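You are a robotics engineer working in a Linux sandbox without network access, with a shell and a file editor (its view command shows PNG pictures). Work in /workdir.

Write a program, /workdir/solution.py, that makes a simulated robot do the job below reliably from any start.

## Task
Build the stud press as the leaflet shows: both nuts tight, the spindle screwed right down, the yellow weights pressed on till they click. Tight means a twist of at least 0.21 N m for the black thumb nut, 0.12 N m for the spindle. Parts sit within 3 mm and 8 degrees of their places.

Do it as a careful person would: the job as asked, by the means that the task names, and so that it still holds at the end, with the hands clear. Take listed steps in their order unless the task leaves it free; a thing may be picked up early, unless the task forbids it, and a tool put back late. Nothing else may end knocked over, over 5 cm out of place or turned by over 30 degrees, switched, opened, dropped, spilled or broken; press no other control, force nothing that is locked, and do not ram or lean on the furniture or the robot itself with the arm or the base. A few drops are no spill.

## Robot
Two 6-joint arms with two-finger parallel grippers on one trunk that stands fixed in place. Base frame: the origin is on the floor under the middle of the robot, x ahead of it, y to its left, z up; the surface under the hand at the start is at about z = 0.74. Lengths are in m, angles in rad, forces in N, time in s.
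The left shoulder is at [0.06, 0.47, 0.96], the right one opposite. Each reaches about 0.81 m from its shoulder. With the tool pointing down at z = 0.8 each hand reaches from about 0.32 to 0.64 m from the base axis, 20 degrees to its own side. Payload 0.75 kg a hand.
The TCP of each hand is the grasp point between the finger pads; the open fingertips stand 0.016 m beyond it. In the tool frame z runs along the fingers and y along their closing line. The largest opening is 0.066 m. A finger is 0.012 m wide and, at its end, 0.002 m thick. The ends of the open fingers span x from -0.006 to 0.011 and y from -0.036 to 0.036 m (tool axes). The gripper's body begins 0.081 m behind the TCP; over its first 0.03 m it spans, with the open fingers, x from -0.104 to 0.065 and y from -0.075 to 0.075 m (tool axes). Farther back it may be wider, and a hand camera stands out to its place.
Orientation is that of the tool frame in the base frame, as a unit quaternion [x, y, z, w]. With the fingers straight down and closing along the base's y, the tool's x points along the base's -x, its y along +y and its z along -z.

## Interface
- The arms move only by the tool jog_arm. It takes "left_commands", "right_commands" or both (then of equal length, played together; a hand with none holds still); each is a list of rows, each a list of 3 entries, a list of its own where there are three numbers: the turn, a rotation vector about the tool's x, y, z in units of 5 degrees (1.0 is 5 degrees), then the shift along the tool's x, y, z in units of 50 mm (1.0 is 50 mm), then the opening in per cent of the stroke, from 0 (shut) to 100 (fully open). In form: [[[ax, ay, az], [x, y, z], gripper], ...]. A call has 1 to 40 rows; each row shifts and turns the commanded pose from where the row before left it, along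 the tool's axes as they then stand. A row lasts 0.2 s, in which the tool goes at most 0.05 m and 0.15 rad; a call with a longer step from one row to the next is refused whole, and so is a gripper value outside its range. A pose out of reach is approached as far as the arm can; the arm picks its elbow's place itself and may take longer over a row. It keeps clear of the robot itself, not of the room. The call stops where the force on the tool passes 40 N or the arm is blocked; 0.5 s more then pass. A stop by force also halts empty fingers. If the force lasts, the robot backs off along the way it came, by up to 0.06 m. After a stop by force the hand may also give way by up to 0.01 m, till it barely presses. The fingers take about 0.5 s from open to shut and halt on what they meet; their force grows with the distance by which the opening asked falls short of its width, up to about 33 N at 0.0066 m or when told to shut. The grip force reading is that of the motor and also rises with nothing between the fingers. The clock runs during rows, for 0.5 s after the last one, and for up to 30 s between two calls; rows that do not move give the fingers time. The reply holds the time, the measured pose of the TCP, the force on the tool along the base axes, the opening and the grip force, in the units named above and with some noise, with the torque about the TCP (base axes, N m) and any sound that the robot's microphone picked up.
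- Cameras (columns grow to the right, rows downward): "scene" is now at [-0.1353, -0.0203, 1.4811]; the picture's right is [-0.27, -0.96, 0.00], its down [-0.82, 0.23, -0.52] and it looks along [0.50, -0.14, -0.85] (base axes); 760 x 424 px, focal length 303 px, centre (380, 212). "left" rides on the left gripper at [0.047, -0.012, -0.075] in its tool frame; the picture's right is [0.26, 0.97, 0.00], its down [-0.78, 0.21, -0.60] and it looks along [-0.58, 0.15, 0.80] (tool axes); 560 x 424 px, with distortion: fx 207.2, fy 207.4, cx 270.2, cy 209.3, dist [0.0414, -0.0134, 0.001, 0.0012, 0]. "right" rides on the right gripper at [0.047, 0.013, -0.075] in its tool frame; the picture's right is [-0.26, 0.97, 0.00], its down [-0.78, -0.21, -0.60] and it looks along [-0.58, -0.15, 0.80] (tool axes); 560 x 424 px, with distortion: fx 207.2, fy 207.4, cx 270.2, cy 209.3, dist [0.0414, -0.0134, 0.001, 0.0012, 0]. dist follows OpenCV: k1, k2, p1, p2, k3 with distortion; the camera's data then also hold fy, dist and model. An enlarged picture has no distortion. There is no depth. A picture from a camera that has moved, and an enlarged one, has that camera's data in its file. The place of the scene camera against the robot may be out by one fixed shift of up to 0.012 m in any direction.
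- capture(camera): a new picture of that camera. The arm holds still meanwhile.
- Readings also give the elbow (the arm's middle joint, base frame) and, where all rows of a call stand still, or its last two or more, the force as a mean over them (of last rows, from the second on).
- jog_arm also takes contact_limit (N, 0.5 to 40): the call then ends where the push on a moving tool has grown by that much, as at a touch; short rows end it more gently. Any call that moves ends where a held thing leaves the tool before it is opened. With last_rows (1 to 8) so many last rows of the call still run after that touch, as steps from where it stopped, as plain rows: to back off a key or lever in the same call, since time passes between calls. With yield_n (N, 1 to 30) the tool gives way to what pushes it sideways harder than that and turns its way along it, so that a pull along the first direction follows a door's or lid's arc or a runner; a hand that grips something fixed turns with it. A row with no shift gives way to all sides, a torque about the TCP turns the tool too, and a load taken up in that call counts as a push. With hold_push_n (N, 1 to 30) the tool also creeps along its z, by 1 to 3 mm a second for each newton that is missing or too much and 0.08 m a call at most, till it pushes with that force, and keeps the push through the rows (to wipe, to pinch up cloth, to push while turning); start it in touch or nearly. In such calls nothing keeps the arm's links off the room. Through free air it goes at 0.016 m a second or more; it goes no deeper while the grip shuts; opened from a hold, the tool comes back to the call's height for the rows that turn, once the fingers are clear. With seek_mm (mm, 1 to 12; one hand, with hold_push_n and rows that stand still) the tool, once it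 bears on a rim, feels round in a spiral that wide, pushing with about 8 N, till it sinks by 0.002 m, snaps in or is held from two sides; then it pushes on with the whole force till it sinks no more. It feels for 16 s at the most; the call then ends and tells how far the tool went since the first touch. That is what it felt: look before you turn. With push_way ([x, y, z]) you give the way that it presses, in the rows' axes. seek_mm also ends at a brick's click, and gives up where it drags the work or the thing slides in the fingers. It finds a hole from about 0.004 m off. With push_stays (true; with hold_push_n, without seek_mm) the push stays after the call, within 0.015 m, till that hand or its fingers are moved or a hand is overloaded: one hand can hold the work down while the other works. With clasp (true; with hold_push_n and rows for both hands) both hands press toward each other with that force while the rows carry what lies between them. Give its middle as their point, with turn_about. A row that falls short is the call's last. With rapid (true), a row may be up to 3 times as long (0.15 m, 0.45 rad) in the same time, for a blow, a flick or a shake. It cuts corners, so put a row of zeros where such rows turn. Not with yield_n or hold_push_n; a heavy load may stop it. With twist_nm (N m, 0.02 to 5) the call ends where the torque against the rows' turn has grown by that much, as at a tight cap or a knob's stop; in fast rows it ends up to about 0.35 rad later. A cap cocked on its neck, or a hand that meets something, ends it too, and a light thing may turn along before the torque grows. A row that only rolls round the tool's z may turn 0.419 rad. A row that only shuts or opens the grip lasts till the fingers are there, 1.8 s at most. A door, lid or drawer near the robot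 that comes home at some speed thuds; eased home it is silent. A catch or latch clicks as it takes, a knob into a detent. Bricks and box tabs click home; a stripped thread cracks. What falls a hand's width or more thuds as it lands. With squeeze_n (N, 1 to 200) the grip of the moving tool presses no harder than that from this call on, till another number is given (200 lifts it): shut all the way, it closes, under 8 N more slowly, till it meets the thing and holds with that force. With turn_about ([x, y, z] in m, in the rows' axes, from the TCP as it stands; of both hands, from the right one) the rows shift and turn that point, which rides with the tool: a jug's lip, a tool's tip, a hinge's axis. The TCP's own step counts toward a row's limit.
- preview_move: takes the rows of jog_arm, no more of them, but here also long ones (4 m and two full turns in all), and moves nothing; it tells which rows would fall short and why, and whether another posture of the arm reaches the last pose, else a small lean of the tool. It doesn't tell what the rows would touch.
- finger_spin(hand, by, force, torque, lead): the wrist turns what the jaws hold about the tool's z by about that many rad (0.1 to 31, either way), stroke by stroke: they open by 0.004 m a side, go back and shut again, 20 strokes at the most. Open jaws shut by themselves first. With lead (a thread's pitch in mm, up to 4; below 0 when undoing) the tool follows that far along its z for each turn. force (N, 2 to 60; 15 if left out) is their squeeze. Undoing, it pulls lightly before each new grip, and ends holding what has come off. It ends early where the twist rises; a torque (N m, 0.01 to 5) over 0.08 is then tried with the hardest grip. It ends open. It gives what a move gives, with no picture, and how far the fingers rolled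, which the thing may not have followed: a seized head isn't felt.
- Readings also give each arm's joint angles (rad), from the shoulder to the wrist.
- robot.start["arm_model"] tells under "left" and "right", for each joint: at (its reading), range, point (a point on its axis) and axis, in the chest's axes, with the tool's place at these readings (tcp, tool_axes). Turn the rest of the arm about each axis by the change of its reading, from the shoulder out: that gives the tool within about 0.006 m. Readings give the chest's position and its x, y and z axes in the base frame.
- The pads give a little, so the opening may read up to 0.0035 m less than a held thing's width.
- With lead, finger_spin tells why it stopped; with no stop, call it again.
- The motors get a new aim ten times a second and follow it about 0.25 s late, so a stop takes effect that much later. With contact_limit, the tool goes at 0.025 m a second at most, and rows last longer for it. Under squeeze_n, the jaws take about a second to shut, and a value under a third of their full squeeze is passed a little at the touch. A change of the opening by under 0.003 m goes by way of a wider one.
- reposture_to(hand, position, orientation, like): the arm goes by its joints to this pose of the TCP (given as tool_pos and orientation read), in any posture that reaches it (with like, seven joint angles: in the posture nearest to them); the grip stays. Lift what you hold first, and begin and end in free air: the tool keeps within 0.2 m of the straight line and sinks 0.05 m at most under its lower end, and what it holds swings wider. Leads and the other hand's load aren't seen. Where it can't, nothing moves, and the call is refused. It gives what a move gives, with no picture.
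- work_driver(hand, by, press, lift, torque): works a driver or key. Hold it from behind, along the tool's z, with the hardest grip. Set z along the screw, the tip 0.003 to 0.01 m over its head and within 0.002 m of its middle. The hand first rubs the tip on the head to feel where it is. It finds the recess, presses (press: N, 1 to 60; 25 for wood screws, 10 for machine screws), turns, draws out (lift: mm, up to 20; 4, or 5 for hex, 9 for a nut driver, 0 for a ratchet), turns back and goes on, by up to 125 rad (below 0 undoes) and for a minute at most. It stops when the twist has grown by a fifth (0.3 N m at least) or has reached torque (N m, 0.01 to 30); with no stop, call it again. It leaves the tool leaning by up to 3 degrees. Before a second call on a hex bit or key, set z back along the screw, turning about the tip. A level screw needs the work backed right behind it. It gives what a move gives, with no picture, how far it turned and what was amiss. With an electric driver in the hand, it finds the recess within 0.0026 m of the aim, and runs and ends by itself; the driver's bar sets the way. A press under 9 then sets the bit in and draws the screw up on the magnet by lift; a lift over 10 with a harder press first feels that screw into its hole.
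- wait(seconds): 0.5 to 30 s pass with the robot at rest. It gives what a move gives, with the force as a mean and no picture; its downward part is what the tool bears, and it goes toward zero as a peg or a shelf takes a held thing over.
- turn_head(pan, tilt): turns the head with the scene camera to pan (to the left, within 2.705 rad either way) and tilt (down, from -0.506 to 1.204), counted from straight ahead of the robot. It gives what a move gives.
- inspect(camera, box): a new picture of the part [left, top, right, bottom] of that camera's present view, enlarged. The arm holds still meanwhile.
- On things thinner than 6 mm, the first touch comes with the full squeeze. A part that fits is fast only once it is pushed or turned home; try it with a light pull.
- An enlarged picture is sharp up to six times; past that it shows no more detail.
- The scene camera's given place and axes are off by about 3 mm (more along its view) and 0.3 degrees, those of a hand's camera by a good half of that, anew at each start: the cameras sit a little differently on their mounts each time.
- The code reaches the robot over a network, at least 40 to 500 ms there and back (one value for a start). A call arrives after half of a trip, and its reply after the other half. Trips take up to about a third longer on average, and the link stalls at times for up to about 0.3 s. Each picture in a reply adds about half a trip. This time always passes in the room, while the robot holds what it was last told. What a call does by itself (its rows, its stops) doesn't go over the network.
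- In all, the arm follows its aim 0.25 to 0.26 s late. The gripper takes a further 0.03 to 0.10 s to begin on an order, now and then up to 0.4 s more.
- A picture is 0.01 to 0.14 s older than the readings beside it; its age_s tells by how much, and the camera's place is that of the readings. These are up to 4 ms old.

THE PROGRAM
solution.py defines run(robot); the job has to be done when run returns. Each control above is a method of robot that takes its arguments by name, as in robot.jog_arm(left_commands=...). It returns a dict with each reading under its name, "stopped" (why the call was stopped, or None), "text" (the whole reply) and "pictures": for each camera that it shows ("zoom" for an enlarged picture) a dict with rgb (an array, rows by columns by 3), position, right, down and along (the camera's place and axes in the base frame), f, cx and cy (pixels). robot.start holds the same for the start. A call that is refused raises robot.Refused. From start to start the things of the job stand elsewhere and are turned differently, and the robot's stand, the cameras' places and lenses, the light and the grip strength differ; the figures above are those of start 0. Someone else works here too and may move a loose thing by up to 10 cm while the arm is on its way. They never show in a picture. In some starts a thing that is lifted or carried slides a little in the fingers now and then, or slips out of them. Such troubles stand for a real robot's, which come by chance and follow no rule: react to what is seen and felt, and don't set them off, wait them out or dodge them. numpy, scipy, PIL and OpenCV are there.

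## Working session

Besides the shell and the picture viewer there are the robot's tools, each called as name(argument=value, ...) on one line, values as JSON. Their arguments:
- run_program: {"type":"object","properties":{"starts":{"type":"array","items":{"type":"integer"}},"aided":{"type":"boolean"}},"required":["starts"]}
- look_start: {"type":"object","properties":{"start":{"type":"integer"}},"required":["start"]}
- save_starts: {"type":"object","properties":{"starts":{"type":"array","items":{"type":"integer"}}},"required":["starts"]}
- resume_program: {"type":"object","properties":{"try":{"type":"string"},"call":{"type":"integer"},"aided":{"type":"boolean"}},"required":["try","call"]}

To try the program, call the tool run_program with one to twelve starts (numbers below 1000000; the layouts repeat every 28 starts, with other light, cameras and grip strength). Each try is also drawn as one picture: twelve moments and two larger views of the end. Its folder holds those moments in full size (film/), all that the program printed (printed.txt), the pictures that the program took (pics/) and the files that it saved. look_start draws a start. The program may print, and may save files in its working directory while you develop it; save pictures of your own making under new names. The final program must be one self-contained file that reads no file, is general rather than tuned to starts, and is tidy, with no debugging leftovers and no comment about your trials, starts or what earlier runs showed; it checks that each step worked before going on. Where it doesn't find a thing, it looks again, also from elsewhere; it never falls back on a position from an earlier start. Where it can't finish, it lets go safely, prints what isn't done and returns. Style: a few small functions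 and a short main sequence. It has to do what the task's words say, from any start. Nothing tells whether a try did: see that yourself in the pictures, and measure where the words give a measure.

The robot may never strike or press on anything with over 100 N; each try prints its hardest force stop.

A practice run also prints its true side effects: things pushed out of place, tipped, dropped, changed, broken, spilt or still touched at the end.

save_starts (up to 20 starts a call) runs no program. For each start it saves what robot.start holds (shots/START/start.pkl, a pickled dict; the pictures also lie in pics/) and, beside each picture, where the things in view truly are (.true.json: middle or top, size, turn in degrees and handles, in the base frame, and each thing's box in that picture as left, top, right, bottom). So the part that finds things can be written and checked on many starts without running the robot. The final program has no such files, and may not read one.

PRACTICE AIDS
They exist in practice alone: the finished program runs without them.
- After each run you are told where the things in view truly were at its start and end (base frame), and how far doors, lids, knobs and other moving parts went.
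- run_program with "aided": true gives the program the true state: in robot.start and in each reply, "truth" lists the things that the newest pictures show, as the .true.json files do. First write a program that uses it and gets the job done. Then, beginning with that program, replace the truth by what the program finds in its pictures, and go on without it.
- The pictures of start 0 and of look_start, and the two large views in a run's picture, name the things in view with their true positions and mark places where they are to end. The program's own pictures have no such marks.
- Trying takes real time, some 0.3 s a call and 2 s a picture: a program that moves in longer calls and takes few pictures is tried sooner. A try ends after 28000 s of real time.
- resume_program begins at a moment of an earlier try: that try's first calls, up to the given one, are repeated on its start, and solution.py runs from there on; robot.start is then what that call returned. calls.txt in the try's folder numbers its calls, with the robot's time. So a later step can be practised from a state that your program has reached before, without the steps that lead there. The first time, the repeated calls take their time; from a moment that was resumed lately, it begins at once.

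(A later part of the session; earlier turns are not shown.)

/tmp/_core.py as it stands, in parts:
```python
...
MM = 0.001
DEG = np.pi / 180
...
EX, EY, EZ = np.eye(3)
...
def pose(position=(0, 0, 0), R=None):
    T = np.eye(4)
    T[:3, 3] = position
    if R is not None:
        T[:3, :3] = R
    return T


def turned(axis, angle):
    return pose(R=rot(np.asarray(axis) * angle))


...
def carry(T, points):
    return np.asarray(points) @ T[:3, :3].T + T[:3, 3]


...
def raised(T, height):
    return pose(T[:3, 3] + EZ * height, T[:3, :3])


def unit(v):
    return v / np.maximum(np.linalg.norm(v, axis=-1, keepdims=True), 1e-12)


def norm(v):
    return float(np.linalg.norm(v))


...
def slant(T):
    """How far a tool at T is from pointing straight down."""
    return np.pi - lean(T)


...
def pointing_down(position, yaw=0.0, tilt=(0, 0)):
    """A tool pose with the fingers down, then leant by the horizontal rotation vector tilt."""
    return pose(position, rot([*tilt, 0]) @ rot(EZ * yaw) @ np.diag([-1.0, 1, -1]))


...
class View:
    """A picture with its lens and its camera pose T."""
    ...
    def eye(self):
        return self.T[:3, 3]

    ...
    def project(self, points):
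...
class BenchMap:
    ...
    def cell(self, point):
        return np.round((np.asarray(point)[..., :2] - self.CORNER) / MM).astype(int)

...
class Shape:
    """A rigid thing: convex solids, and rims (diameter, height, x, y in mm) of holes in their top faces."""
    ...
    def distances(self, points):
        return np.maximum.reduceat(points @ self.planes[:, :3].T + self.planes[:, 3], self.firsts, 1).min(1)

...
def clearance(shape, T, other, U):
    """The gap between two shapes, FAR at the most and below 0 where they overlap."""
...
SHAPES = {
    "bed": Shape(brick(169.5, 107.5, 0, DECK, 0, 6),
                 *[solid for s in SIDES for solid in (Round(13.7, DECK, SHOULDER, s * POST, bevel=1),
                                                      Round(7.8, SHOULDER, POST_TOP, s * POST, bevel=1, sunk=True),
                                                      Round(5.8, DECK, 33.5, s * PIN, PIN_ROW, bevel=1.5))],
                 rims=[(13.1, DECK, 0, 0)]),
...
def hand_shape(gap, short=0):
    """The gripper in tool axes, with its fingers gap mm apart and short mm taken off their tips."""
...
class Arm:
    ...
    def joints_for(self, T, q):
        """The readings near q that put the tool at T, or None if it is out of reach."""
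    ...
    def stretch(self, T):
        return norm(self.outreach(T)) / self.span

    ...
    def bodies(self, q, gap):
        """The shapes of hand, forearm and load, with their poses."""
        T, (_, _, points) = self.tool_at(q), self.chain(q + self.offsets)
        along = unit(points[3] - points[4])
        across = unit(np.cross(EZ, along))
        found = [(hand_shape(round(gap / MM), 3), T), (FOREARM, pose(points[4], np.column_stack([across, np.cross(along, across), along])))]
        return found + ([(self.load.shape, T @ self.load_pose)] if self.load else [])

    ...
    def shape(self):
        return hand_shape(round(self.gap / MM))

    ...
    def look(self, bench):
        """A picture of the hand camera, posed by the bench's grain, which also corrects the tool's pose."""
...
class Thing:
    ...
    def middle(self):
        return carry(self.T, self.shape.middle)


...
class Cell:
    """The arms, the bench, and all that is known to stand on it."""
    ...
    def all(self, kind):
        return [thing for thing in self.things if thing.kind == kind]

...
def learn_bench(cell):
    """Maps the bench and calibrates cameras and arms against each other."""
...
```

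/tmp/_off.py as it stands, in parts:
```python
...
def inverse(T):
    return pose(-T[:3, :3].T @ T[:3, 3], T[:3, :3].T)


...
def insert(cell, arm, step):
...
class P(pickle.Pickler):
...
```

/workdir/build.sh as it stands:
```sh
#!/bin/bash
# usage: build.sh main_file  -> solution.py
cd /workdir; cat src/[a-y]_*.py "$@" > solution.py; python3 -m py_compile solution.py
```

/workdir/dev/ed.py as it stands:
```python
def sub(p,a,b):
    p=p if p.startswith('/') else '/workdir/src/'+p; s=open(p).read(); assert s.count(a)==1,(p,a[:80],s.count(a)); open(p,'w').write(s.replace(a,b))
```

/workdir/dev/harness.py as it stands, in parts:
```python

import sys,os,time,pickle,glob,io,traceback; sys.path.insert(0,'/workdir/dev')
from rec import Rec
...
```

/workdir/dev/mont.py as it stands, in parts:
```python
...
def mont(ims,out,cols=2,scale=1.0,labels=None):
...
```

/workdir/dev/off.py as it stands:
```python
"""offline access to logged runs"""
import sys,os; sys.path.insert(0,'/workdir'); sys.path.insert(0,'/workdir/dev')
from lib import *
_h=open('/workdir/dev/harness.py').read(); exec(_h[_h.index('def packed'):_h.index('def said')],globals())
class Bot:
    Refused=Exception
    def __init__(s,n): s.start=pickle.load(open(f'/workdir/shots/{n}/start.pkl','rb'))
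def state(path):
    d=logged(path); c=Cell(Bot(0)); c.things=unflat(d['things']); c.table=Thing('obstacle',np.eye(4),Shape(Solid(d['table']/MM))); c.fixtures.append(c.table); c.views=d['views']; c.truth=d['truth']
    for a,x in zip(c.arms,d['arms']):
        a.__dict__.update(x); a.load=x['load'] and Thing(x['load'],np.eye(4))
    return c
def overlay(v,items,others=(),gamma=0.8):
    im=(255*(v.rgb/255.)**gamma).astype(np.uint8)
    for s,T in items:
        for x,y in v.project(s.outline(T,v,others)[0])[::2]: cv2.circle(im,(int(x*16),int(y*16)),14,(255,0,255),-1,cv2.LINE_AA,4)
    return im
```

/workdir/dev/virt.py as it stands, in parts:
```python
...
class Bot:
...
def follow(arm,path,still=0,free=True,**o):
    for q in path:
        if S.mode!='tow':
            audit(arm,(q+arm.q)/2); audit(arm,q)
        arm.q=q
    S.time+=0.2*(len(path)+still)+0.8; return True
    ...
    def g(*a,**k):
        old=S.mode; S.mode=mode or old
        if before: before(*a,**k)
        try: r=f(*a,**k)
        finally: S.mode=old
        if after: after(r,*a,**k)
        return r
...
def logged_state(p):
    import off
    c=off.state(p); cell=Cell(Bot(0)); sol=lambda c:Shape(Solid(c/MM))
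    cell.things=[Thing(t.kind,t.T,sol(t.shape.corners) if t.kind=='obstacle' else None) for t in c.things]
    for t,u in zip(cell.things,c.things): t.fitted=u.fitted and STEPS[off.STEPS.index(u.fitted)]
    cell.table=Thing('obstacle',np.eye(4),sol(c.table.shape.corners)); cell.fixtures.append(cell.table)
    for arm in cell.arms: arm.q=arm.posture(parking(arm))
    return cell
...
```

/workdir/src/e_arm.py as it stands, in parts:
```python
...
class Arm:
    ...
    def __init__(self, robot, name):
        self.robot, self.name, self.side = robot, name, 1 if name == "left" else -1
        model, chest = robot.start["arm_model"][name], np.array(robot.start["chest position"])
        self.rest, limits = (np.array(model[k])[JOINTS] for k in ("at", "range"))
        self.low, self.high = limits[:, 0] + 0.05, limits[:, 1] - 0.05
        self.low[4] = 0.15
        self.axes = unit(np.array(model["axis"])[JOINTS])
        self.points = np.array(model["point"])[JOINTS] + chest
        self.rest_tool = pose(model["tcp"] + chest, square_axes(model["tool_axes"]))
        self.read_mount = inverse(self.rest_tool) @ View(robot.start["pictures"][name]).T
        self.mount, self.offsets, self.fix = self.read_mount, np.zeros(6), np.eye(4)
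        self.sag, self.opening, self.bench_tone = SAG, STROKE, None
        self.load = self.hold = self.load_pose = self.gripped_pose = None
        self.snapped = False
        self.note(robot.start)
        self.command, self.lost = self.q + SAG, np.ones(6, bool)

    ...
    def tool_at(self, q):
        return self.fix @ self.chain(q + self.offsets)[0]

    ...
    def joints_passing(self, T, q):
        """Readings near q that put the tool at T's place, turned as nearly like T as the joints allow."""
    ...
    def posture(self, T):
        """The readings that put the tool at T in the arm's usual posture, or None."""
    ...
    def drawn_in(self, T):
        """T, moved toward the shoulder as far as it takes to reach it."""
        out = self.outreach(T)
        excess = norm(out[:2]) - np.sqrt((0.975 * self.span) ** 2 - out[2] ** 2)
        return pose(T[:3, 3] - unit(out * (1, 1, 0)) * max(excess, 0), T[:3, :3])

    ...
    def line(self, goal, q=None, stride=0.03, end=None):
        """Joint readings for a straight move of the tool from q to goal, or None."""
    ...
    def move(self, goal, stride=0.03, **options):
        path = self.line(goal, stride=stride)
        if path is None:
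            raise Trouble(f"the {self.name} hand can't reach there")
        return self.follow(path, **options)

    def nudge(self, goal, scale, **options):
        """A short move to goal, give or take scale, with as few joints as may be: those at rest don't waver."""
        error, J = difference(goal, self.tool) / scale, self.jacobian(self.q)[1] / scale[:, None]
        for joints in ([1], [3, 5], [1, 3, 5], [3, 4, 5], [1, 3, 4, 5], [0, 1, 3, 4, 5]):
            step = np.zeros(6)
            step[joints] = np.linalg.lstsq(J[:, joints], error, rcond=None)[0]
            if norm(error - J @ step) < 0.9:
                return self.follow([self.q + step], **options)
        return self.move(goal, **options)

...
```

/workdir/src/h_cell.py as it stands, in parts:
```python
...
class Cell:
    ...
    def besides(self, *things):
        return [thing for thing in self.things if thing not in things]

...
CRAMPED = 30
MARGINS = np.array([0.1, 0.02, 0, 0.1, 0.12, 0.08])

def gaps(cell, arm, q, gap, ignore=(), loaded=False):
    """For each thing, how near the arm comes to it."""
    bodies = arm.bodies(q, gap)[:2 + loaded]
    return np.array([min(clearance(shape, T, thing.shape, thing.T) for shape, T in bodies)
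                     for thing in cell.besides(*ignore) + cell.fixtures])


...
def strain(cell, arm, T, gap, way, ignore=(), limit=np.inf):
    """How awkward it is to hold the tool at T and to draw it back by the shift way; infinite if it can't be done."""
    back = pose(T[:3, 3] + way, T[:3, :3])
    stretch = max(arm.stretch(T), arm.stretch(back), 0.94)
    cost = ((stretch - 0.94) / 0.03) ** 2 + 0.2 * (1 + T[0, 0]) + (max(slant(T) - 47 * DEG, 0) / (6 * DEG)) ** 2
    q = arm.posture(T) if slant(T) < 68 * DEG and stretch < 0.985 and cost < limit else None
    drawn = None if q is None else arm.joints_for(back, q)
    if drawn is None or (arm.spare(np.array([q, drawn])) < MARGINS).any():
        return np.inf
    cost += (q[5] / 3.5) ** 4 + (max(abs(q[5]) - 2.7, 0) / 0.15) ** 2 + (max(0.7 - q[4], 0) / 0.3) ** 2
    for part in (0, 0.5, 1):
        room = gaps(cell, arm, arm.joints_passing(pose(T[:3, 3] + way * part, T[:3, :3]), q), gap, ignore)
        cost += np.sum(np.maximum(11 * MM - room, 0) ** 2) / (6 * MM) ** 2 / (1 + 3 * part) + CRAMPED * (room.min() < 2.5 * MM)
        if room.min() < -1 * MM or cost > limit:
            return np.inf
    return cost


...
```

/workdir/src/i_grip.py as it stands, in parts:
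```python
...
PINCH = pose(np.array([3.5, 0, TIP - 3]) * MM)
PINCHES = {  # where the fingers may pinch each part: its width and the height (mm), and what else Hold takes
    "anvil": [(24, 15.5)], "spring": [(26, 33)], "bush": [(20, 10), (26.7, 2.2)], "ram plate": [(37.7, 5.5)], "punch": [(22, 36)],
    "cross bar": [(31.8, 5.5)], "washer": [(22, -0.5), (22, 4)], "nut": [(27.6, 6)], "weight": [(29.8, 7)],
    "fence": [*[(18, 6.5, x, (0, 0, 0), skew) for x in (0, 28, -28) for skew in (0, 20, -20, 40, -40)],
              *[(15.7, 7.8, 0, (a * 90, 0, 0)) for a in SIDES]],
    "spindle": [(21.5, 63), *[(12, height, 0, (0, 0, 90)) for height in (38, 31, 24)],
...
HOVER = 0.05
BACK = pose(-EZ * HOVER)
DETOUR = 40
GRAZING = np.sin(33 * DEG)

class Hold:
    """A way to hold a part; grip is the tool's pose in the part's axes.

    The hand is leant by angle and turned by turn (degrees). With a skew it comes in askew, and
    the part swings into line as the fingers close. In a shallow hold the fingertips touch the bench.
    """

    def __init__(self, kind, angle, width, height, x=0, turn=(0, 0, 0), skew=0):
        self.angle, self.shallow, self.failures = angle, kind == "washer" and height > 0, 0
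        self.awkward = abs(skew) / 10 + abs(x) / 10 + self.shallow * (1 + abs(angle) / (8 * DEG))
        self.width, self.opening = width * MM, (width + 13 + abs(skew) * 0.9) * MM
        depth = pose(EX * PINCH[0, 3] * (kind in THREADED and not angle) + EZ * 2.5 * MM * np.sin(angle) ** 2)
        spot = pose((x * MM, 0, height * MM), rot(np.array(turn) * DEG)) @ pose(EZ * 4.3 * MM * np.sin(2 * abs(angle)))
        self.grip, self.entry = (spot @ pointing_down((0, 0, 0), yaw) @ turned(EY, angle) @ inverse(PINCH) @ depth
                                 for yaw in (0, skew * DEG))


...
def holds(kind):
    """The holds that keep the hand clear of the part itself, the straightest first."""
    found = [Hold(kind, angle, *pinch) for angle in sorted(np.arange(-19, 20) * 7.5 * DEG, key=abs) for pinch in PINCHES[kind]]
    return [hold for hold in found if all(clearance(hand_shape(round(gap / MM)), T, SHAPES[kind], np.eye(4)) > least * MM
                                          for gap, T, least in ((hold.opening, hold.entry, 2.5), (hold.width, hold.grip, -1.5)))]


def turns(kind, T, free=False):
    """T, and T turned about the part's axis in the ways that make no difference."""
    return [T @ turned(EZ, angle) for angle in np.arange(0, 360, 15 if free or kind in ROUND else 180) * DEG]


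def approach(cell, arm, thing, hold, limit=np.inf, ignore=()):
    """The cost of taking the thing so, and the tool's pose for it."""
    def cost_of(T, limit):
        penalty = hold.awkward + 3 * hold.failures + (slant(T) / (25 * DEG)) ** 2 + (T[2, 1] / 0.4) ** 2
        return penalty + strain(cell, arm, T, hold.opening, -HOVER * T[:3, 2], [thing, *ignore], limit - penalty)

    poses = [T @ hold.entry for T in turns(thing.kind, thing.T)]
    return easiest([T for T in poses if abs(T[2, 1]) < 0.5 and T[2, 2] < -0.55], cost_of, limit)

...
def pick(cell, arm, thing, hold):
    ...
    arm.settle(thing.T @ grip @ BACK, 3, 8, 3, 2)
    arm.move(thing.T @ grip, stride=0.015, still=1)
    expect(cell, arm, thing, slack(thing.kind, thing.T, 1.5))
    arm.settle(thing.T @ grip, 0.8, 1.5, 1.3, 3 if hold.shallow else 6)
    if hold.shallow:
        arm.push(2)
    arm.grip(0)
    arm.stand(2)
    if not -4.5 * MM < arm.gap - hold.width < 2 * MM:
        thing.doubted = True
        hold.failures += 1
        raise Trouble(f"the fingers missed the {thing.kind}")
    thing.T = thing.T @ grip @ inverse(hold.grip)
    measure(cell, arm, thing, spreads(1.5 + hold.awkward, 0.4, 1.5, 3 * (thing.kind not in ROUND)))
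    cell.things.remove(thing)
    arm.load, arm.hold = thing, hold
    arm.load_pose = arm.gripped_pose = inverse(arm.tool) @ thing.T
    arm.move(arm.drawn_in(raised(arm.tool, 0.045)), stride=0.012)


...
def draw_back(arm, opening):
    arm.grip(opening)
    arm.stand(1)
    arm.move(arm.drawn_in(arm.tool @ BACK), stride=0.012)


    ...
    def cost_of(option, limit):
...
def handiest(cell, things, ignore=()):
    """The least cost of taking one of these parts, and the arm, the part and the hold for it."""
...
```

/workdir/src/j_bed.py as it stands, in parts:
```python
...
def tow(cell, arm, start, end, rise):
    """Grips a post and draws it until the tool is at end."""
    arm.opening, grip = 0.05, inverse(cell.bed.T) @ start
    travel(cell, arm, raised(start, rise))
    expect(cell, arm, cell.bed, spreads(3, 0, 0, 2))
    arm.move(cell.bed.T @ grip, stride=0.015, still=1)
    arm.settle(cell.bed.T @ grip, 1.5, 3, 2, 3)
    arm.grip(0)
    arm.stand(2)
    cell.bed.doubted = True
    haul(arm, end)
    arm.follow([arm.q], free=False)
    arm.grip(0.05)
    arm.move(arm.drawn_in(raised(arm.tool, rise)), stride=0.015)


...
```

View /workdir/runs/034_start25/film.png

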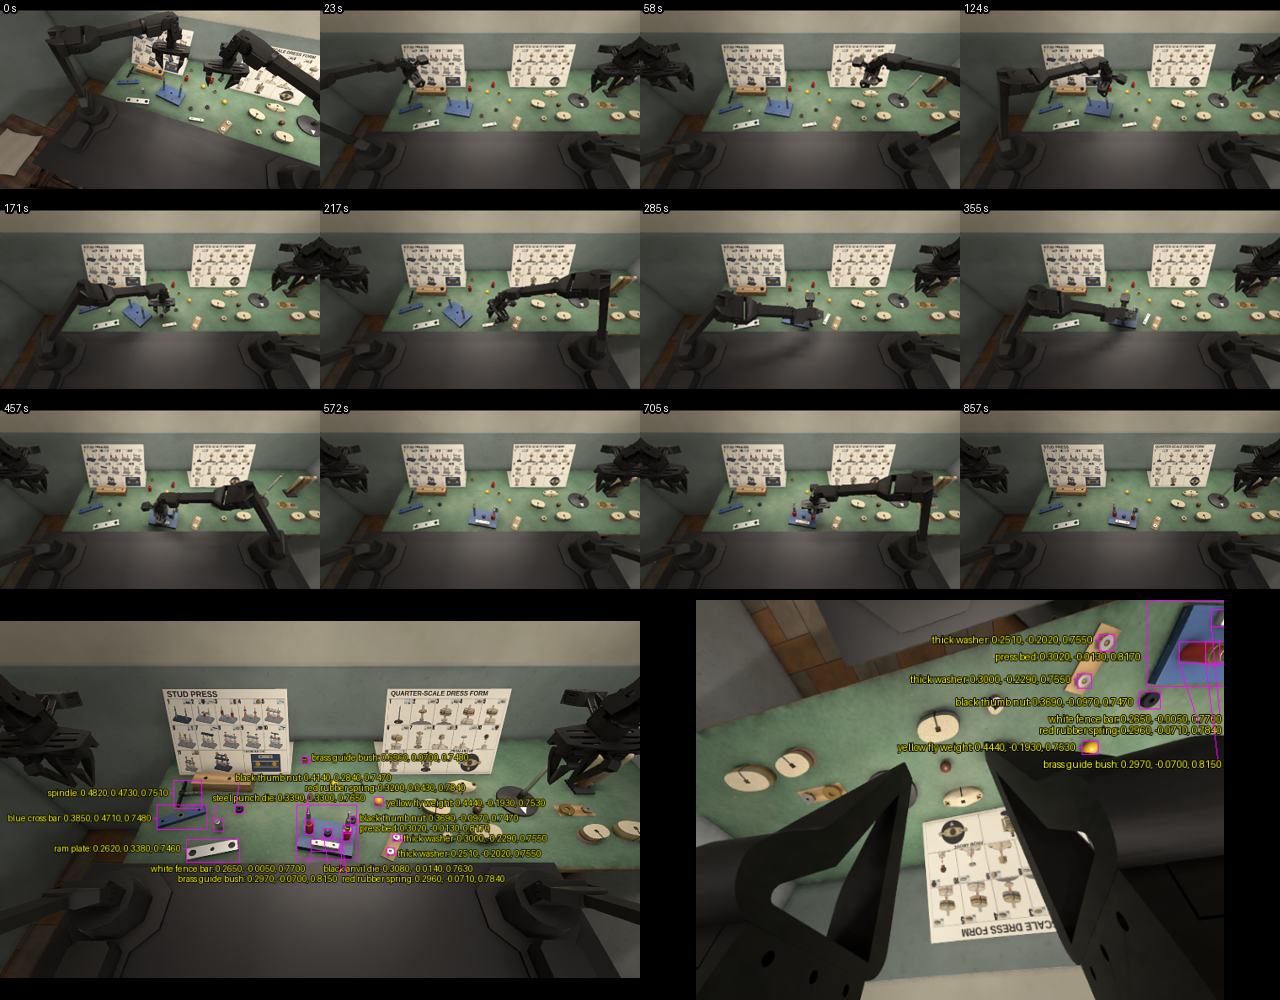

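```bash
cd /workdir && cat > /tmp/e1.py <<'E'
import sys; sys.path.insert(0,'/workdir/dev')
from ed import sub
sub('e_arm.py',"""        self.low[4] = 0.15
""","""        self.low[4], self.high[1] = 0.04, limits[1, 1] - 0.005
""")
sub('e_arm.py',"""    def nudge(self,""","""    def withdraw(self, goal, stride):
        \"\"\"Moves to goal, or as near to it as the arm gets.\"\"\"
        goal = self.drawn_in(goal)
        end = self.joints_passing(goal, self.q)
        return self.follow(self.line(self.tool_at(end), stride=stride, end=end))

    def nudge(self,""")
sub('i_grip.py',"arm.move(arm.drawn_in(raised(arm.tool, 0.045)), stride=0.012)","arm.withdraw(raised(arm.tool, 0.045), 0.012)")
sub('i_grip.py',"arm.move(arm.drawn_in(arm.tool @ BACK), stride=0.012)","arm.withdraw(arm.tool @ BACK, 0.012)")
sub('j_bed.py',"arm.move(arm.drawn_in(raised(arm.tool, rise)), stride=0.015)","arm.withdraw(raised(arm.tool, rise), 0.015)")
sub('h_cell.py',"MARGINS = np.array([0.1, 0.02, 0, 0.1, 0.12, 0.08])","MARGINS = np.array([0.1, 0.012, 0, 0.1, 0.05, 0.08])")
sub('h_cell.py',"""(max(0.7 - q[4], 0) / 0.3) ** 2
""","""(max(0.7 - q[4], 0) / 0.3) ** 2
    cost += (max(q[1] - 1.14, 0) / 0.025) ** 2 + (max(0.27 - drawn[4], 0) / 0.06) ** 2
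""")
sub('i_grip.py',"""With a skew it comes in askew, and
    the part swings into line as the fingers close. In a shallow hold the fingertips touch the bench.
    \"\"\"

    def __init__(self, kind, angle, width, height, x=0, turn=(0, 0, 0), skew=0):
        self.angle, self.shallow, self.failures = angle, kind == "washer" and height > 0, 0
        self.awkward = abs(skew) / 10 + abs(x) / 10 + self.shallow * (1 + abs(angle) / (8 * DEG))
        self.width, self.opening = width * MM, (width + 13 + abs(skew) * 0.9) * MM""",
"""With a skew it comes in askew, with a cant
    one finger lower than the other, and the part swings into line as the fingers close. In a shallow hold
    the fingertips touch the bench.
    \"\"\"

    def __init__(self, kind, angle, cant, width, height, x=0, turn=(0, 0, 0), skew=0):
        self.angle, self.cant, self.shallow, self.failures = angle, abs(cant), kind == "washer" and height > 0, 0
        self.awkward = abs(skew) / 10 + abs(x) / 10 + self.cant / (5 * DEG) + self.shallow * (1 + abs(angle) / (8 * DEG))
        self.width, self.opening = width * MM, (width + 13 + abs(skew) * 0.9) * MM""")
sub('i_grip.py',"""        self.grip, self.entry = (spot @ pointing_down((0, 0, 0), yaw) @ turned(EY, angle) @ inverse(PINCH) @ depth
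                                 for yaw in (0, skew * DEG))""",
"""        spot = spot @ pose(EZ * 0.25 * width * MM * np.sin(self.cant))
        self.grip, self.entry = (spot @ pointing_down((0, 0, 0), yaw, (tilt, 0)) @ turned(EY, angle) @ inverse(PINCH) @ depth
                                 for yaw, tilt in ((0, 0), (skew * DEG, cant)))""")
sub('i_grip.py',"""    found = [Hold(kind, angle, *pinch) for angle in sorted(np.arange(-19, 20) * 7.5 * DEG, key=abs) for pinch in PINCHES[kind]]""",
"""    found = [Hold(kind, angle, cant * DEG, *pinch) for cant in (0, 11, -11, 22, -22)
             for angle in sorted(np.arange(-19, 20) * 7.5 * DEG, key=abs) for pinch in PINCHES[kind] if len(pinch) < 5 or not cant]""")
sub('i_grip.py',"""    def cost_of(T, limit):
        penalty = hold.awkward + 3 * hold.failures + (slant(T) / (25 * DEG)) ** 2 + (T[2, 1] / 0.4) ** 2
        return penalty + strain(cell, arm, T, hold.opening, -HOVER * T[:3, 2], [thing, *ignore], limit - penalty)

    poses = [T @ hold.entry for T in turns(thing.kind, thing.T)]""",
"""    def cost_of(T, limit):
        penalty = least + (slant(T) / (25 * DEG)) ** 2 + (T[2, 1] / 0.4) ** 2
        return penalty + strain(cell, arm, T, hold.opening, -HOVER * T[:3, 2], [thing, *ignore], limit - penalty)

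    least = hold.awkward + 3 * hold.failures + LAST_RESORT * (hold.cant > 0)
    poses = [T @ hold.entry for T in turns(thing.kind, thing.T)] if least < limit else []""")
sub('i_grip.py',"DETOUR = 40\n","DETOUR, LAST_RESORT = 40, 26\n")
sub('i_grip.py',"arm.gap - hold.width < 2 * MM:","arm.gap - hold.width < (2 + 10 * hold.cant) * MM:")
E
python3 /tmp/e1.py; grep -n "len(pinch)" src/i_grip.py | cut -c1-60; grep -n "Hold(" src/*.py | cut -c1-120
cat > dev/t_hand2.py <<'E'
from virt import *
for a in sys.argv[1:]:
    p,k=a.split(':'); cell=logged_state(p); k=k.replace('_',' ')
    t0=time.time(); n=len(holds(k)); t1=time.time()
    for t in cell.loose:
        if t.kind==k:
            c,f=handiest(cell,[t])
            print(p,k,n,'holds %.1fs plan %.1fs'%(t1-t0,time.time()-t1),'cost %.1f'%c,end=' ')
            if f:
                arm,_,h=f; T=approach(cell,*f)[1]; q=arm.posture(T); g=gaps(cell,arm,q,h.opening,[t]); al=cell.besides(t)+cell.fixtures
                print(arm.name,'angle %.0f cant %.0f w %.1f slant %.0f'%(h.angle/DEG,h.cant/DEG,h.width/MM,slant(T)/DEG),q.round(2),[(al[k].kind if al[k] is not cell.table else 'table',round(float(g[k]/MM),1)) for k in g.argsort()[:3]])
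            else: print()
E
./py dev/t_hand2.py 034_start20/s0433_survey:bush 034_start25/s0458_survey:bush 034_start21/s1596_survey:spindle 034_start22/s0124_survey:cross_bar 2>&1 | tail
```

```text
42:             for angle in sorted(np.arange(-19, 20) * 7.5
src/i_grip.py:41:    found = [Hold(kind, angle, cant * DEG, *pinch) for cant in (0, 11, -11, 22, -22)
034_start20/s0433_survey bush 219 holds 0.3s plan 0.4s cost 8.1 right angle -45 cant 0 w 20.0 slant 45 [ 0.54  1.19  0.76 -0.03  0.41  0.04] [('table', 9.2), ('block', 25.0), ('rest', 25.0)]
034_start25/s0458_survey bush 219 holds 0.0s plan 1.2s cost inf 
034_start21/s1596_survey spindle 695 holds 2.1s plan 1.1s cost 31.7 left angle 15 cant 11 w 7.5 slant 15 [0.22 1.06 0.84 0.17 1.03 1.66] [('table', 12.0), ('obstacle', 16.7), ('block', 23.9)]
034_start22/s0124_survey cross bar 183 holds 0.2s plan 0.7s cost 31.0 right angle -7 cant 11 w 31.8 slant 13 [ 0.98  0.59  1.8   0.32  0.81 -0.96] [('table', 2.6), ('obstacle', 9.2), ('bed', 18.8)]
```

```bash
cd /workdir && cat > /tmp/e2.py <<'E'
import sys; sys.path.insert(0,'/workdir/dev')
from ed import sub
sub('i_grip.py',"if len(pinch) < 5 or not cant]","if not (cant and any(pinch[4:]))]")
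sub('i_grip.py',"pose(EZ * 0.25 * width * MM * np.sin(self.cant))","pose(EZ * 0.3 * self.opening * np.sin(self.cant))")
E
python3 /tmp/e2.py; cat > dev/t_25.py <<'E'
from virt import *
cell=logged_state('034_start25/s0458_survey'); t=[t for t in cell.loose if t.kind=='bush'][0]; arm=cell.arms[0]
al=cell.besides(t)+cell.fixtures
for cant in (0,11,-11,22,-22,33,-33,45,-45):
  out=[]
  for ang in [s*a for a in np.arange(36,62,3) for s in (1,-1)]:
    h=Hold('bush',ang*DEG,cant*DEG,20,10)
    own=clearance(hand_shape(round(h.opening/MM)),h.entry,SHAPES['bush'],np.eye(4))
    for yaw in np.arange(0,360,5):
        T=t.T@turned(EZ,yaw*DEG)@h.entry
        if arm.stretch(T)>0.99: continue
        q=arm.posture(T)
        if q is None or arm.joints_for(T@BACK,q) is None: continue
        g=gaps(cell,arm,q,h.opening,[t]); out.append((g.min(),ang,'own %.1f'%(own/MM),'az %.0f'%(np.arctan2(T[1,2],T[0,2])/DEG),'slant %.0f'%(slant(T)/DEG),q.round(2),'%.3f'%arm.stretch(T),[(al[k].kind if al[k] is not cell.table else 'table',round(float(g[k]/MM),1)) for k in g.argsort()[:2]]))
  for o in sorted(out,key=lambda o:-o[0])[:2]: print(cant,*o[1:])
E
./py dev/t_25.py
```

```text
0 -48 own 2.9 az -15 slant 48 [ 0.68  1.21  0.73 -0.68  0.5   0.91] 0.964 [('obstacle', -4.5), ('table', 8.9)]
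0 48 own 3.0 az -15 slant 48 [ 0.69  1.2   0.78 -0.73  0.48 -2.18] 0.958 [('obstacle', -5.0), ('table', -1.8)]
11 -54 own 1.4 az -12 slant 55 [ 0.71  1.2   0.82 -1.09  0.46  1.11] 0.951 [('obstacle', -4.0), ('table', 6.7)]
11 48 own 1.6 az -15 slant 49 [ 0.69  1.2   0.79 -0.78  0.47 -1.87] 0.956 [('obstacle', -4.2), ('table', -4.0)]
-11 -60 own 1.4 az -11 slant 61 [ 0.72  1.2   0.89 -1.46  0.45  1.94] 0.940 [('obstacle', -2.6), ('table', -2.3)]
-11 -57 own 1.3 az -12 slant 58 [ 0.71  1.2   0.87 -1.29  0.44  1.77] 0.944 [('obstacle', -2.9), ('table', 3.0)]
22 -54 own 0.0 az -10 slant 57 [ 0.73  1.21  0.82 -1.2   0.5   1.02] 0.952 [('obstacle', -2.0), ('table', 5.5)]
22 -48 own 0.3 az -11 slant 52 [ 0.71  1.21  0.76 -0.9   0.51  0.67] 0.961 [('obstacle', -2.1), ('table', 6.1)]
-22 -57 own -0.1 az -9 slant 60 [ 0.73  1.21  0.85 -1.35  0.51  2.09] 0.947 [('obstacle', -2.9), ('table', 0.9)]
-22 -54 own 0.0 az -10 slant 57 [ 0.72  1.2   0.84 -1.22  0.48  1.96] 0.948 [('obstacle', -3.3), ('table', 5.5)]
33 -51 own -1.3 az -11 slant 58 [ 0.72  1.2   0.86 -1.29  0.46  0.86] 0.946 [('obstacle', 0.3), ('table', 4.8)]
33 -45 own -1.0 az -11 slant 54 [ 0.71  1.2   0.8  -1.01  0.49  0.54] 0.955 [('obstacle', 0.0), ('table', 5.3)]
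-33 42 own -0.8 az -9 slant 51 [ 0.72  1.21  0.77 -0.94  0.54 -2.68] 0.959 [('obstacle', -0.5), ('table', 5.5)]
-33 -45 own -1.0 az -9 slant 54 [ 0.72  1.21  0.78 -1.02  0.53  2.06] 0.958 [('obstacle', -1.5), ('table', 5.3)]
45 -36 own -1.2 az -11 slant 55 [ 0.72  1.2   0.82 -1.1   0.49  0.33] 0.952 [('table', 5.0), ('obstacle', 6.3)]
45 -39 own -1.2 az -9 slant 57 [ 0.73  1.21  0.8  -1.17  0.52  0.45] 0.954 [('table', 4.4), ('obstacle', 6.4)]
-45 36 own -1.2 az -11 slant 55 [ 0.71  1.18  0.86 -1.15  0.47 -2.75] 0.945 [('obstacle', 2.5), ('table', 3.9)]
-45 39 own -1.2 az -9 slant 57 [ 0.73  1.2   0.85 -1.22  0.5  -2.63] 0.947 [('table', 1.3), ('obstacle', 2.5)]
```

```bash
cd /workdir && cat > dev/t_25b.py <<'E'
from virt import *
cell=logged_state('034_start25/s0458_survey'); t=[t for t in cell.loose if t.kind=='bush'][0]; arm=cell.arms[0]
leaf=[o for o in cell.all('obstacle') if o.shape.radius>0.1 and o.middle[1]>0][0]
for ang in (-48,48):
  h=Hold('bush',ang*DEG,0,20,10)
  for yaw in np.arange(0,360,5):
    T=t.T@turned(EZ,yaw*DEG)@h.entry
    if abs(np.arctan2(T[1,2],T[0,2])/DEG+15)<2:
        q=arm.posture(T)
        for s in hand_shape(33,3).solids:
            sh=Shape(s); P=carry(T,sh.skin); d=leaf.shape.distances(P); k=d.argmin()
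            print(ang,(sh.skin[k]/MM).round(),(P[k]/MM).round(),round(d[k]/MM,1),round(clearance(sh,T,leaf.shape,leaf.T)/MM,1))
        F=arm.bodies(q,0.033)[1]; print('forearm',clearance(*F,leaf.shape,leaf.T)/MM)
E
./py dev/t_25b.py; ls dev
```

```text
-48 [ 20. -20. -36.] [609.  55. 774.] 57.0 25.0
-48 [ 30. -22. -58.] [586.  59. 782.] 53.0 25.0
-48 [ 20.  38. -36.] [624. 112. 774.] 0.0 0.0
-48 [ 24.  40. -42.] [618. 115. 775.] -3.4 -4.5
-48 [-22.  76. -70.] [637. 148. 828.] 12.4 12.4
-48 [ 40.  24. -66.] [586. 107. 779.] 23.8 20.5
-48 [-111.   23.  -91.] [666.  85. 908.] 38.8 25.0
-48 [-40.  15. -82.] [624.  88. 850.] 36.3 25.0
-48 [-40.  30. -99.] [616. 106. 861.] 49.6 25.0
forearm 25.0
48 [-20. -38. -36.] [620. 113. 769.] -1.2 -1.2
48 [-22. -40. -40.] [616. 115. 771.] -3.5 -5.0
48 [-20.  20. -36.] [605.  56. 769.] 55.8 25.0
48 [-21.  24. -70.] [579.  60. 791.] 52.0 25.0
48 [ 22. -76. -70.] [632. 149. 823.] 12.8 12.8
48 [ 48. -24. -66.] [639.  93. 840.] 18.9 18.4
48 [-39. -23. -91.] [564. 112. 792.] 48.7 25.0
48 [-20. -15. -82.] [581.  99. 800.] 40.5 25.0
48 [ 40. -30. -99.] [611. 107. 856.] 50.0 25.0
forearm 25.0
__pycache__
base.py
data.py
dims.py
ed.py
harness.py
kin.py
lg.sh
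lib.py
map.py
mont.py
off.py
par.sh
pl.py
plot.py
rec.py
see.py
show.py
sysid.py
t_25.py
t_25b.py
t_all.sh
t_anchor.py
t_e.py
t_find.py
t_fmap.py
t_hand.py
t_hand2.py
t_leaf.py
t_lim.py
t_punch.py
t_reach.py
t_sc.py
t_sc2.py
t_sight.py
t_spin.py
t_spin2.py
t_survey.py
t_tops.py
t_why.py
t_why3.py
tex.py
tex2.py
virt.py
x1.py
x10.py
x11.py
x12.py
x2.py
x3.py
x4.py
x5.py
x6.py
x7.py
x8.py
x9.py
x_limit.py
zbias.py
```

```bash
cd /workdir && grep -n "def scene_picture" -A22 src/*.py | cut -d- -f3- | cut -c1-170; cat > dev/x_hand.py <<'E'

import pickle
def run(robot):
    cell=Cell(robot); learn_bench(cell); arm=cell.arms[1]; out=[]
    arm.opening=0.033
    arm.move(pointing_down((0.36,-0.12,1.0),0.9),stride=0.045,still=2); arm.look(cell.bench)
    base=arm.q.copy(); base[4]=0.75; base[3]=0
    for r in np.arange(-90,91,22.5)*DEG:
        q=base.copy(); q[5]=r
        arm.follow([arm.q+(q-arm.q)*k/12 for k in range(1,13)],still=2); arm.look(cell.bench)
        u=cell.wide.project(carry(arm.tool,-EZ*0.04)); box=[int(v) for v in np.r_[u-(64,48),u+(64,48)]]
        v=View(robot.inspect(camera='scene',box=box)['pictures']['zoom']); v.T=cell.wide.T
        out.append(dict(T=v.T,focal=v.focal,centre=v.centre,dist=v.dist,size=v.size,rgb=v.rgb,tool=arm.tool,gap=arm.gap,blocked=v.blocked))
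    pickle.dump(out,open('hand.pkl','wb'))
E
./build.sh dev/x_hand.py
```

```text
src/f_calib.py:5:def scene_picture(robot, wide):
    """The bench as the scene camera shows it in enlarged pictures."""
    size, tiles = np.array([152, 85]), []
    top, bottom = wide.project([(0.75, 0, BENCH + 0.03), (0.2, 0, BENCH)])[:, 1]
    for row in np.linspace(top, bottom - size[1], int((bottom - top - 5) / (size[1] - 5)) + 1):
        x = on_bench(wide.T, np.r_[0, (row + size[1] - wide.centre[1]) / wide.focal[1], 1])[0]
        left, right = wide.project([(x + 0.05, 0.6, BENCH), (x + 0.05, -0.56, BENCH)])[:, 0]
        for column in np.linspace(left, right - size[0], int((right - left - 5) / (size[0] - 5)) + 1):
            box = [int(v) for v in np.r_[column, row, (column, row) + size]]
            tiles.append(View(robot.inspect(camera="scene", box=box)["pictures"]["zoom"]))
    return stitched(wide, tiles)


def calibration_poses(arm):
    """Hand poses high over the bench that differ in place, roll and lean."""
    spots = [(0.33, 0.33, 0.00, 1.0, 0.0, 0.0), (0.43, 0.36, 0.00, -0.9, 0.0, -0.3),
             (0.44, 0.20, 0.02, -1.9, -0.3, -0.1), (0.33, 0.06, 0.00, -1.0, 0.0, 0.0),
             (0.31, 0.13, 0.01, 0.6, 0.35, 0.1), (0.36, 0.24, 0.02, 1.9, 0.0, 0.15)]
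    s = arm.side
    return [pointing_down((x, s * y, BENCH + 0.21 + z), s * yaw, (s * a, b)) for x, y, z, yaw, a, b in spots]


def calibrate(arms, wide, shots):
```

run_program(starts=[25])

```text
start 25: the program crashed; ended at 88 s after 39 calls; force stops 0; side effects: none; picture: runs/037_start25/film.png
truly, at the start (base frame, m): press bed middle [0.381, 0.148, 0.817], turned 79.0 degrees; black anvil die middle [0.523, 0.277, 0.783], turned -92.0 degrees; white fence bar middle [0.259, -0.048, 0.748], turned -80.0 degrees; ram plate middle [0.262, 0.338, 0.746], turned 103.0 degrees; steel punch die middle [0.339, 0.33, 0.765], turned -132.0 degrees; blue cross bar middle [0.385, 0.471, 0.748], turned 113.0 degrees; red rubber spring middle [0.586, -0.09, 0.762], turned -110.0 degrees; brass guide bush middle [0.656, 0.07, 0.748], turned 9.0 degrees; thick washer middle [0.251, -0.202, 0.755], turned -119.0 degrees; red rubber spring middle [0.548, 0.084, 0.762], turned -97.0 degrees; brass guide bush middle [0.51, -0.127, 0.748], turned -10.0 degrees; thick washer middle [0.3, -0.229, 0.755], turned -119.0 degrees; black thumb nut middle [0.325, 0.0, 0.747], turned -25.0 degrees; black thumb nut middle [0.369, -0.097, 0.747], turned -150.0 degrees; spindle middle [0.482, 0.473, 0.751], turned -177.0 degrees; yellow fly weight middle [0.444, -0.193, 0.753], turned 53.0 degrees
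truly, at the end (base frame, m): press bed middle [0.381, 0.148, 0.817], turned 79.0 degrees; black anvil die middle [0.523, 0.277, 0.783], turned -92.0 degrees; white fence bar middle [0.259, -0.048, 0.748], turned -80.0 degrees; ram plate middle [0.262, 0.338, 0.746], turned 103.0 degrees; steel punch die middle [0.339, 0.33, 0.765], turned -132.0 degrees; blue cross bar middle [0.385, 0.471, 0.748], turned 113.0 degrees; red rubber spring middle [0.586, -0.09, 0.762], turned -110.0 degrees; brass guide bush middle [0.656, 0.07, 0.748], turned 9.0 degrees; thick washer middle [0.251, -0.202, 0.755], turned -119.0 degrees; red rubber spring middle [0.548, 0.084, 0.762], turned -97.0 degrees; brass guide bush middle [0.51, -0.127, 0.748], turned -10.0 degrees; thick washer middle [0.3, -0.229, 0.755], turned -119.0 degrees; black thumb nut middle [0.325, 0.0, 0.747], turned -25.0 degrees; black thumb nut middle [0.369, -0.097, 0.747], turned -150.0 degrees; spindle middle [0.482, 0.473, 0.751], turned -177.0 degrees; yellow fly weight middle [0.444, -0.193, 0.753], turned 53.0 degrees
Traceback (most recent call last):
  File "solution.py", line 2276, in run
    arm.move(pointing_down((0.36,-0.12,1.0),0.9),stride=0.045,still=2); arm.look(cell.bench)
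                                                                        ~~~~~~~~^^^^^^^^^^^^
  File "solution.py", line 877, in look
    if not bench.locate(view, [5]):
           ^^^^^^^^^^^^
AttributeError: 'NoneType' object has no attribute 'locate'
```

```bash
cd /workdir && sed -i 's/learn_bench(cell); arm=/learn_bench(cell); cell.bench=BenchMap(scene_picture(robot,cell.wide)); arm=/' dev/x_hand.py && ./build.sh dev/x_hand.py
```

```text
(no output)
```

run_program(starts=[25])

```text
start 25: the program ran to its end; ended at 138 s after 73 calls; force stops 0; side effects: none; picture: runs/038_start25/film.png
truly, at the start (base frame, m): press bed middle [0.381, 0.148, 0.817], turned 79.0 degrees; black anvil die middle [0.523, 0.277, 0.783], turned -92.0 degrees; white fence bar middle [0.259, -0.048, 0.748], turned -80.0 degrees; ram plate middle [0.262, 0.338, 0.746], turned 103.0 degrees; steel punch die middle [0.339, 0.33, 0.765], turned -132.0 degrees; blue cross bar middle [0.385, 0.471, 0.748], turned 113.0 degrees; red rubber spring middle [0.586, -0.09, 0.762], turned -110.0 degrees; brass guide bush middle [0.656, 0.07, 0.748], turned 9.0 degrees; thick washer middle [0.251, -0.202, 0.755], turned -119.0 degrees; red rubber spring middle [0.548, 0.084, 0.762], turned -97.0 degrees; brass guide bush middle [0.51, -0.127, 0.748], turned -10.0 degrees; thick washer middle [0.3, -0.229, 0.755], turned -119.0 degrees; black thumb nut middle [0.325, 0.0, 0.747], turned -25.0 degrees; black thumb nut middle [0.369, -0.097, 0.747], turned -150.0 degrees; spindle middle [0.482, 0.473, 0.751], turned -177.0 degrees; yellow fly weight middle [0.444, -0.193, 0.753], turned 53.0 degrees
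truly, at the end (base frame, m): press bed middle [0.381, 0.148, 0.817], turned 79.0 degrees; black anvil die middle [0.523, 0.277, 0.783], turned -92.0 degrees; white fence bar middle [0.259, -0.048, 0.748], turned -80.0 degrees; ram plate middle [0.262, 0.338, 0.746], turned 103.0 degrees; steel punch die middle [0.339, 0.33, 0.765], turned -132.0 degrees; blue cross bar middle [0.385, 0.471, 0.748], turned 113.0 degrees; red rubber spring middle [0.586, -0.09, 0.762], turned -110.0 degrees; brass guide bush middle [0.656, 0.07, 0.748], turned 9.0 degrees; thick washer middle [0.251, -0.202, 0.755], turned -119.0 degrees; red rubber spring middle [0.548, 0.084, 0.762], turned -97.0 degrees; brass guide bush middle [0.51, -0.127, 0.748], turned -10.0 degrees; thick washer middle [0.3, -0.229, 0.755], turned -119.0 degrees; black thumb nut middle [0.325, 0.0, 0.747], turned -25.0 degrees; black thumb nut middle [0.369, -0.097, 0.747], turned -150.0 degrees; spindle middle [0.482, 0.473, 0.751], turned -177.0 degrees; yellow fly weight middle [0.444, -0.193, 0.753], turned 53.0 degrees
```

```bash
cd /workdir && cat > dev/t_handpic.py <<'E'
from off import *
D=pickle.load(open('runs/038_start25/hand.pkl','rb')); ims=[]
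for d in D[:8]:
    v=View.__new__(View); v.__dict__.update(d)
    im=(255*(v.rgb/255.)**0.5).astype(np.uint8)
    for s in hand_shape(round(d['gap']/MM)).solids[:4]:
        cv2.polylines(im,[cv2.convexHull((v.project(carry(d['tool'],s.corners))*16).astype(np.int32))],True,(255,0,255),1,cv2.LINE_AA,4)
    u=v.project(carry(d['tool'],-EZ*0.03)).astype(int); h=130
    ims.append(cv2.resize(im[max(0,u[1]-h):u[1]+h,max(0,u[0]-h):u[0]+h],(420,420),interpolation=cv2.INTER_CUBIC))
print(D[0]['rgb'].shape,D[0]['focal'],norm(D[0]['T'][:3,3]-D[0]['tool'][:3,3]),[ (d['tool'][:3,:3].T@unit(d['T'][:3,3]-d['tool'][:3,3])).round(2) for d in D])
mont(ims,'pics/m.png',4)
E
./py dev/t_handpic.py
```

```text
(424, 760, 3) [1412.1 1412.1] 0.7260735849409397 [array([-0.61, -0.11, -0.79]), array([-0.61,  0.13, -0.79]), array([-0.51,  0.36, -0.79]), array([-0.35,  0.52, -0.78]), array([-0.11,  0.61, -0.79]), array([ 0.13,  0.61, -0.78]), array([ 0.34,  0.51, -0.79]), array([ 0.52,  0.34, -0.79]), array([ 0.61,  0.11, -0.79])]
```

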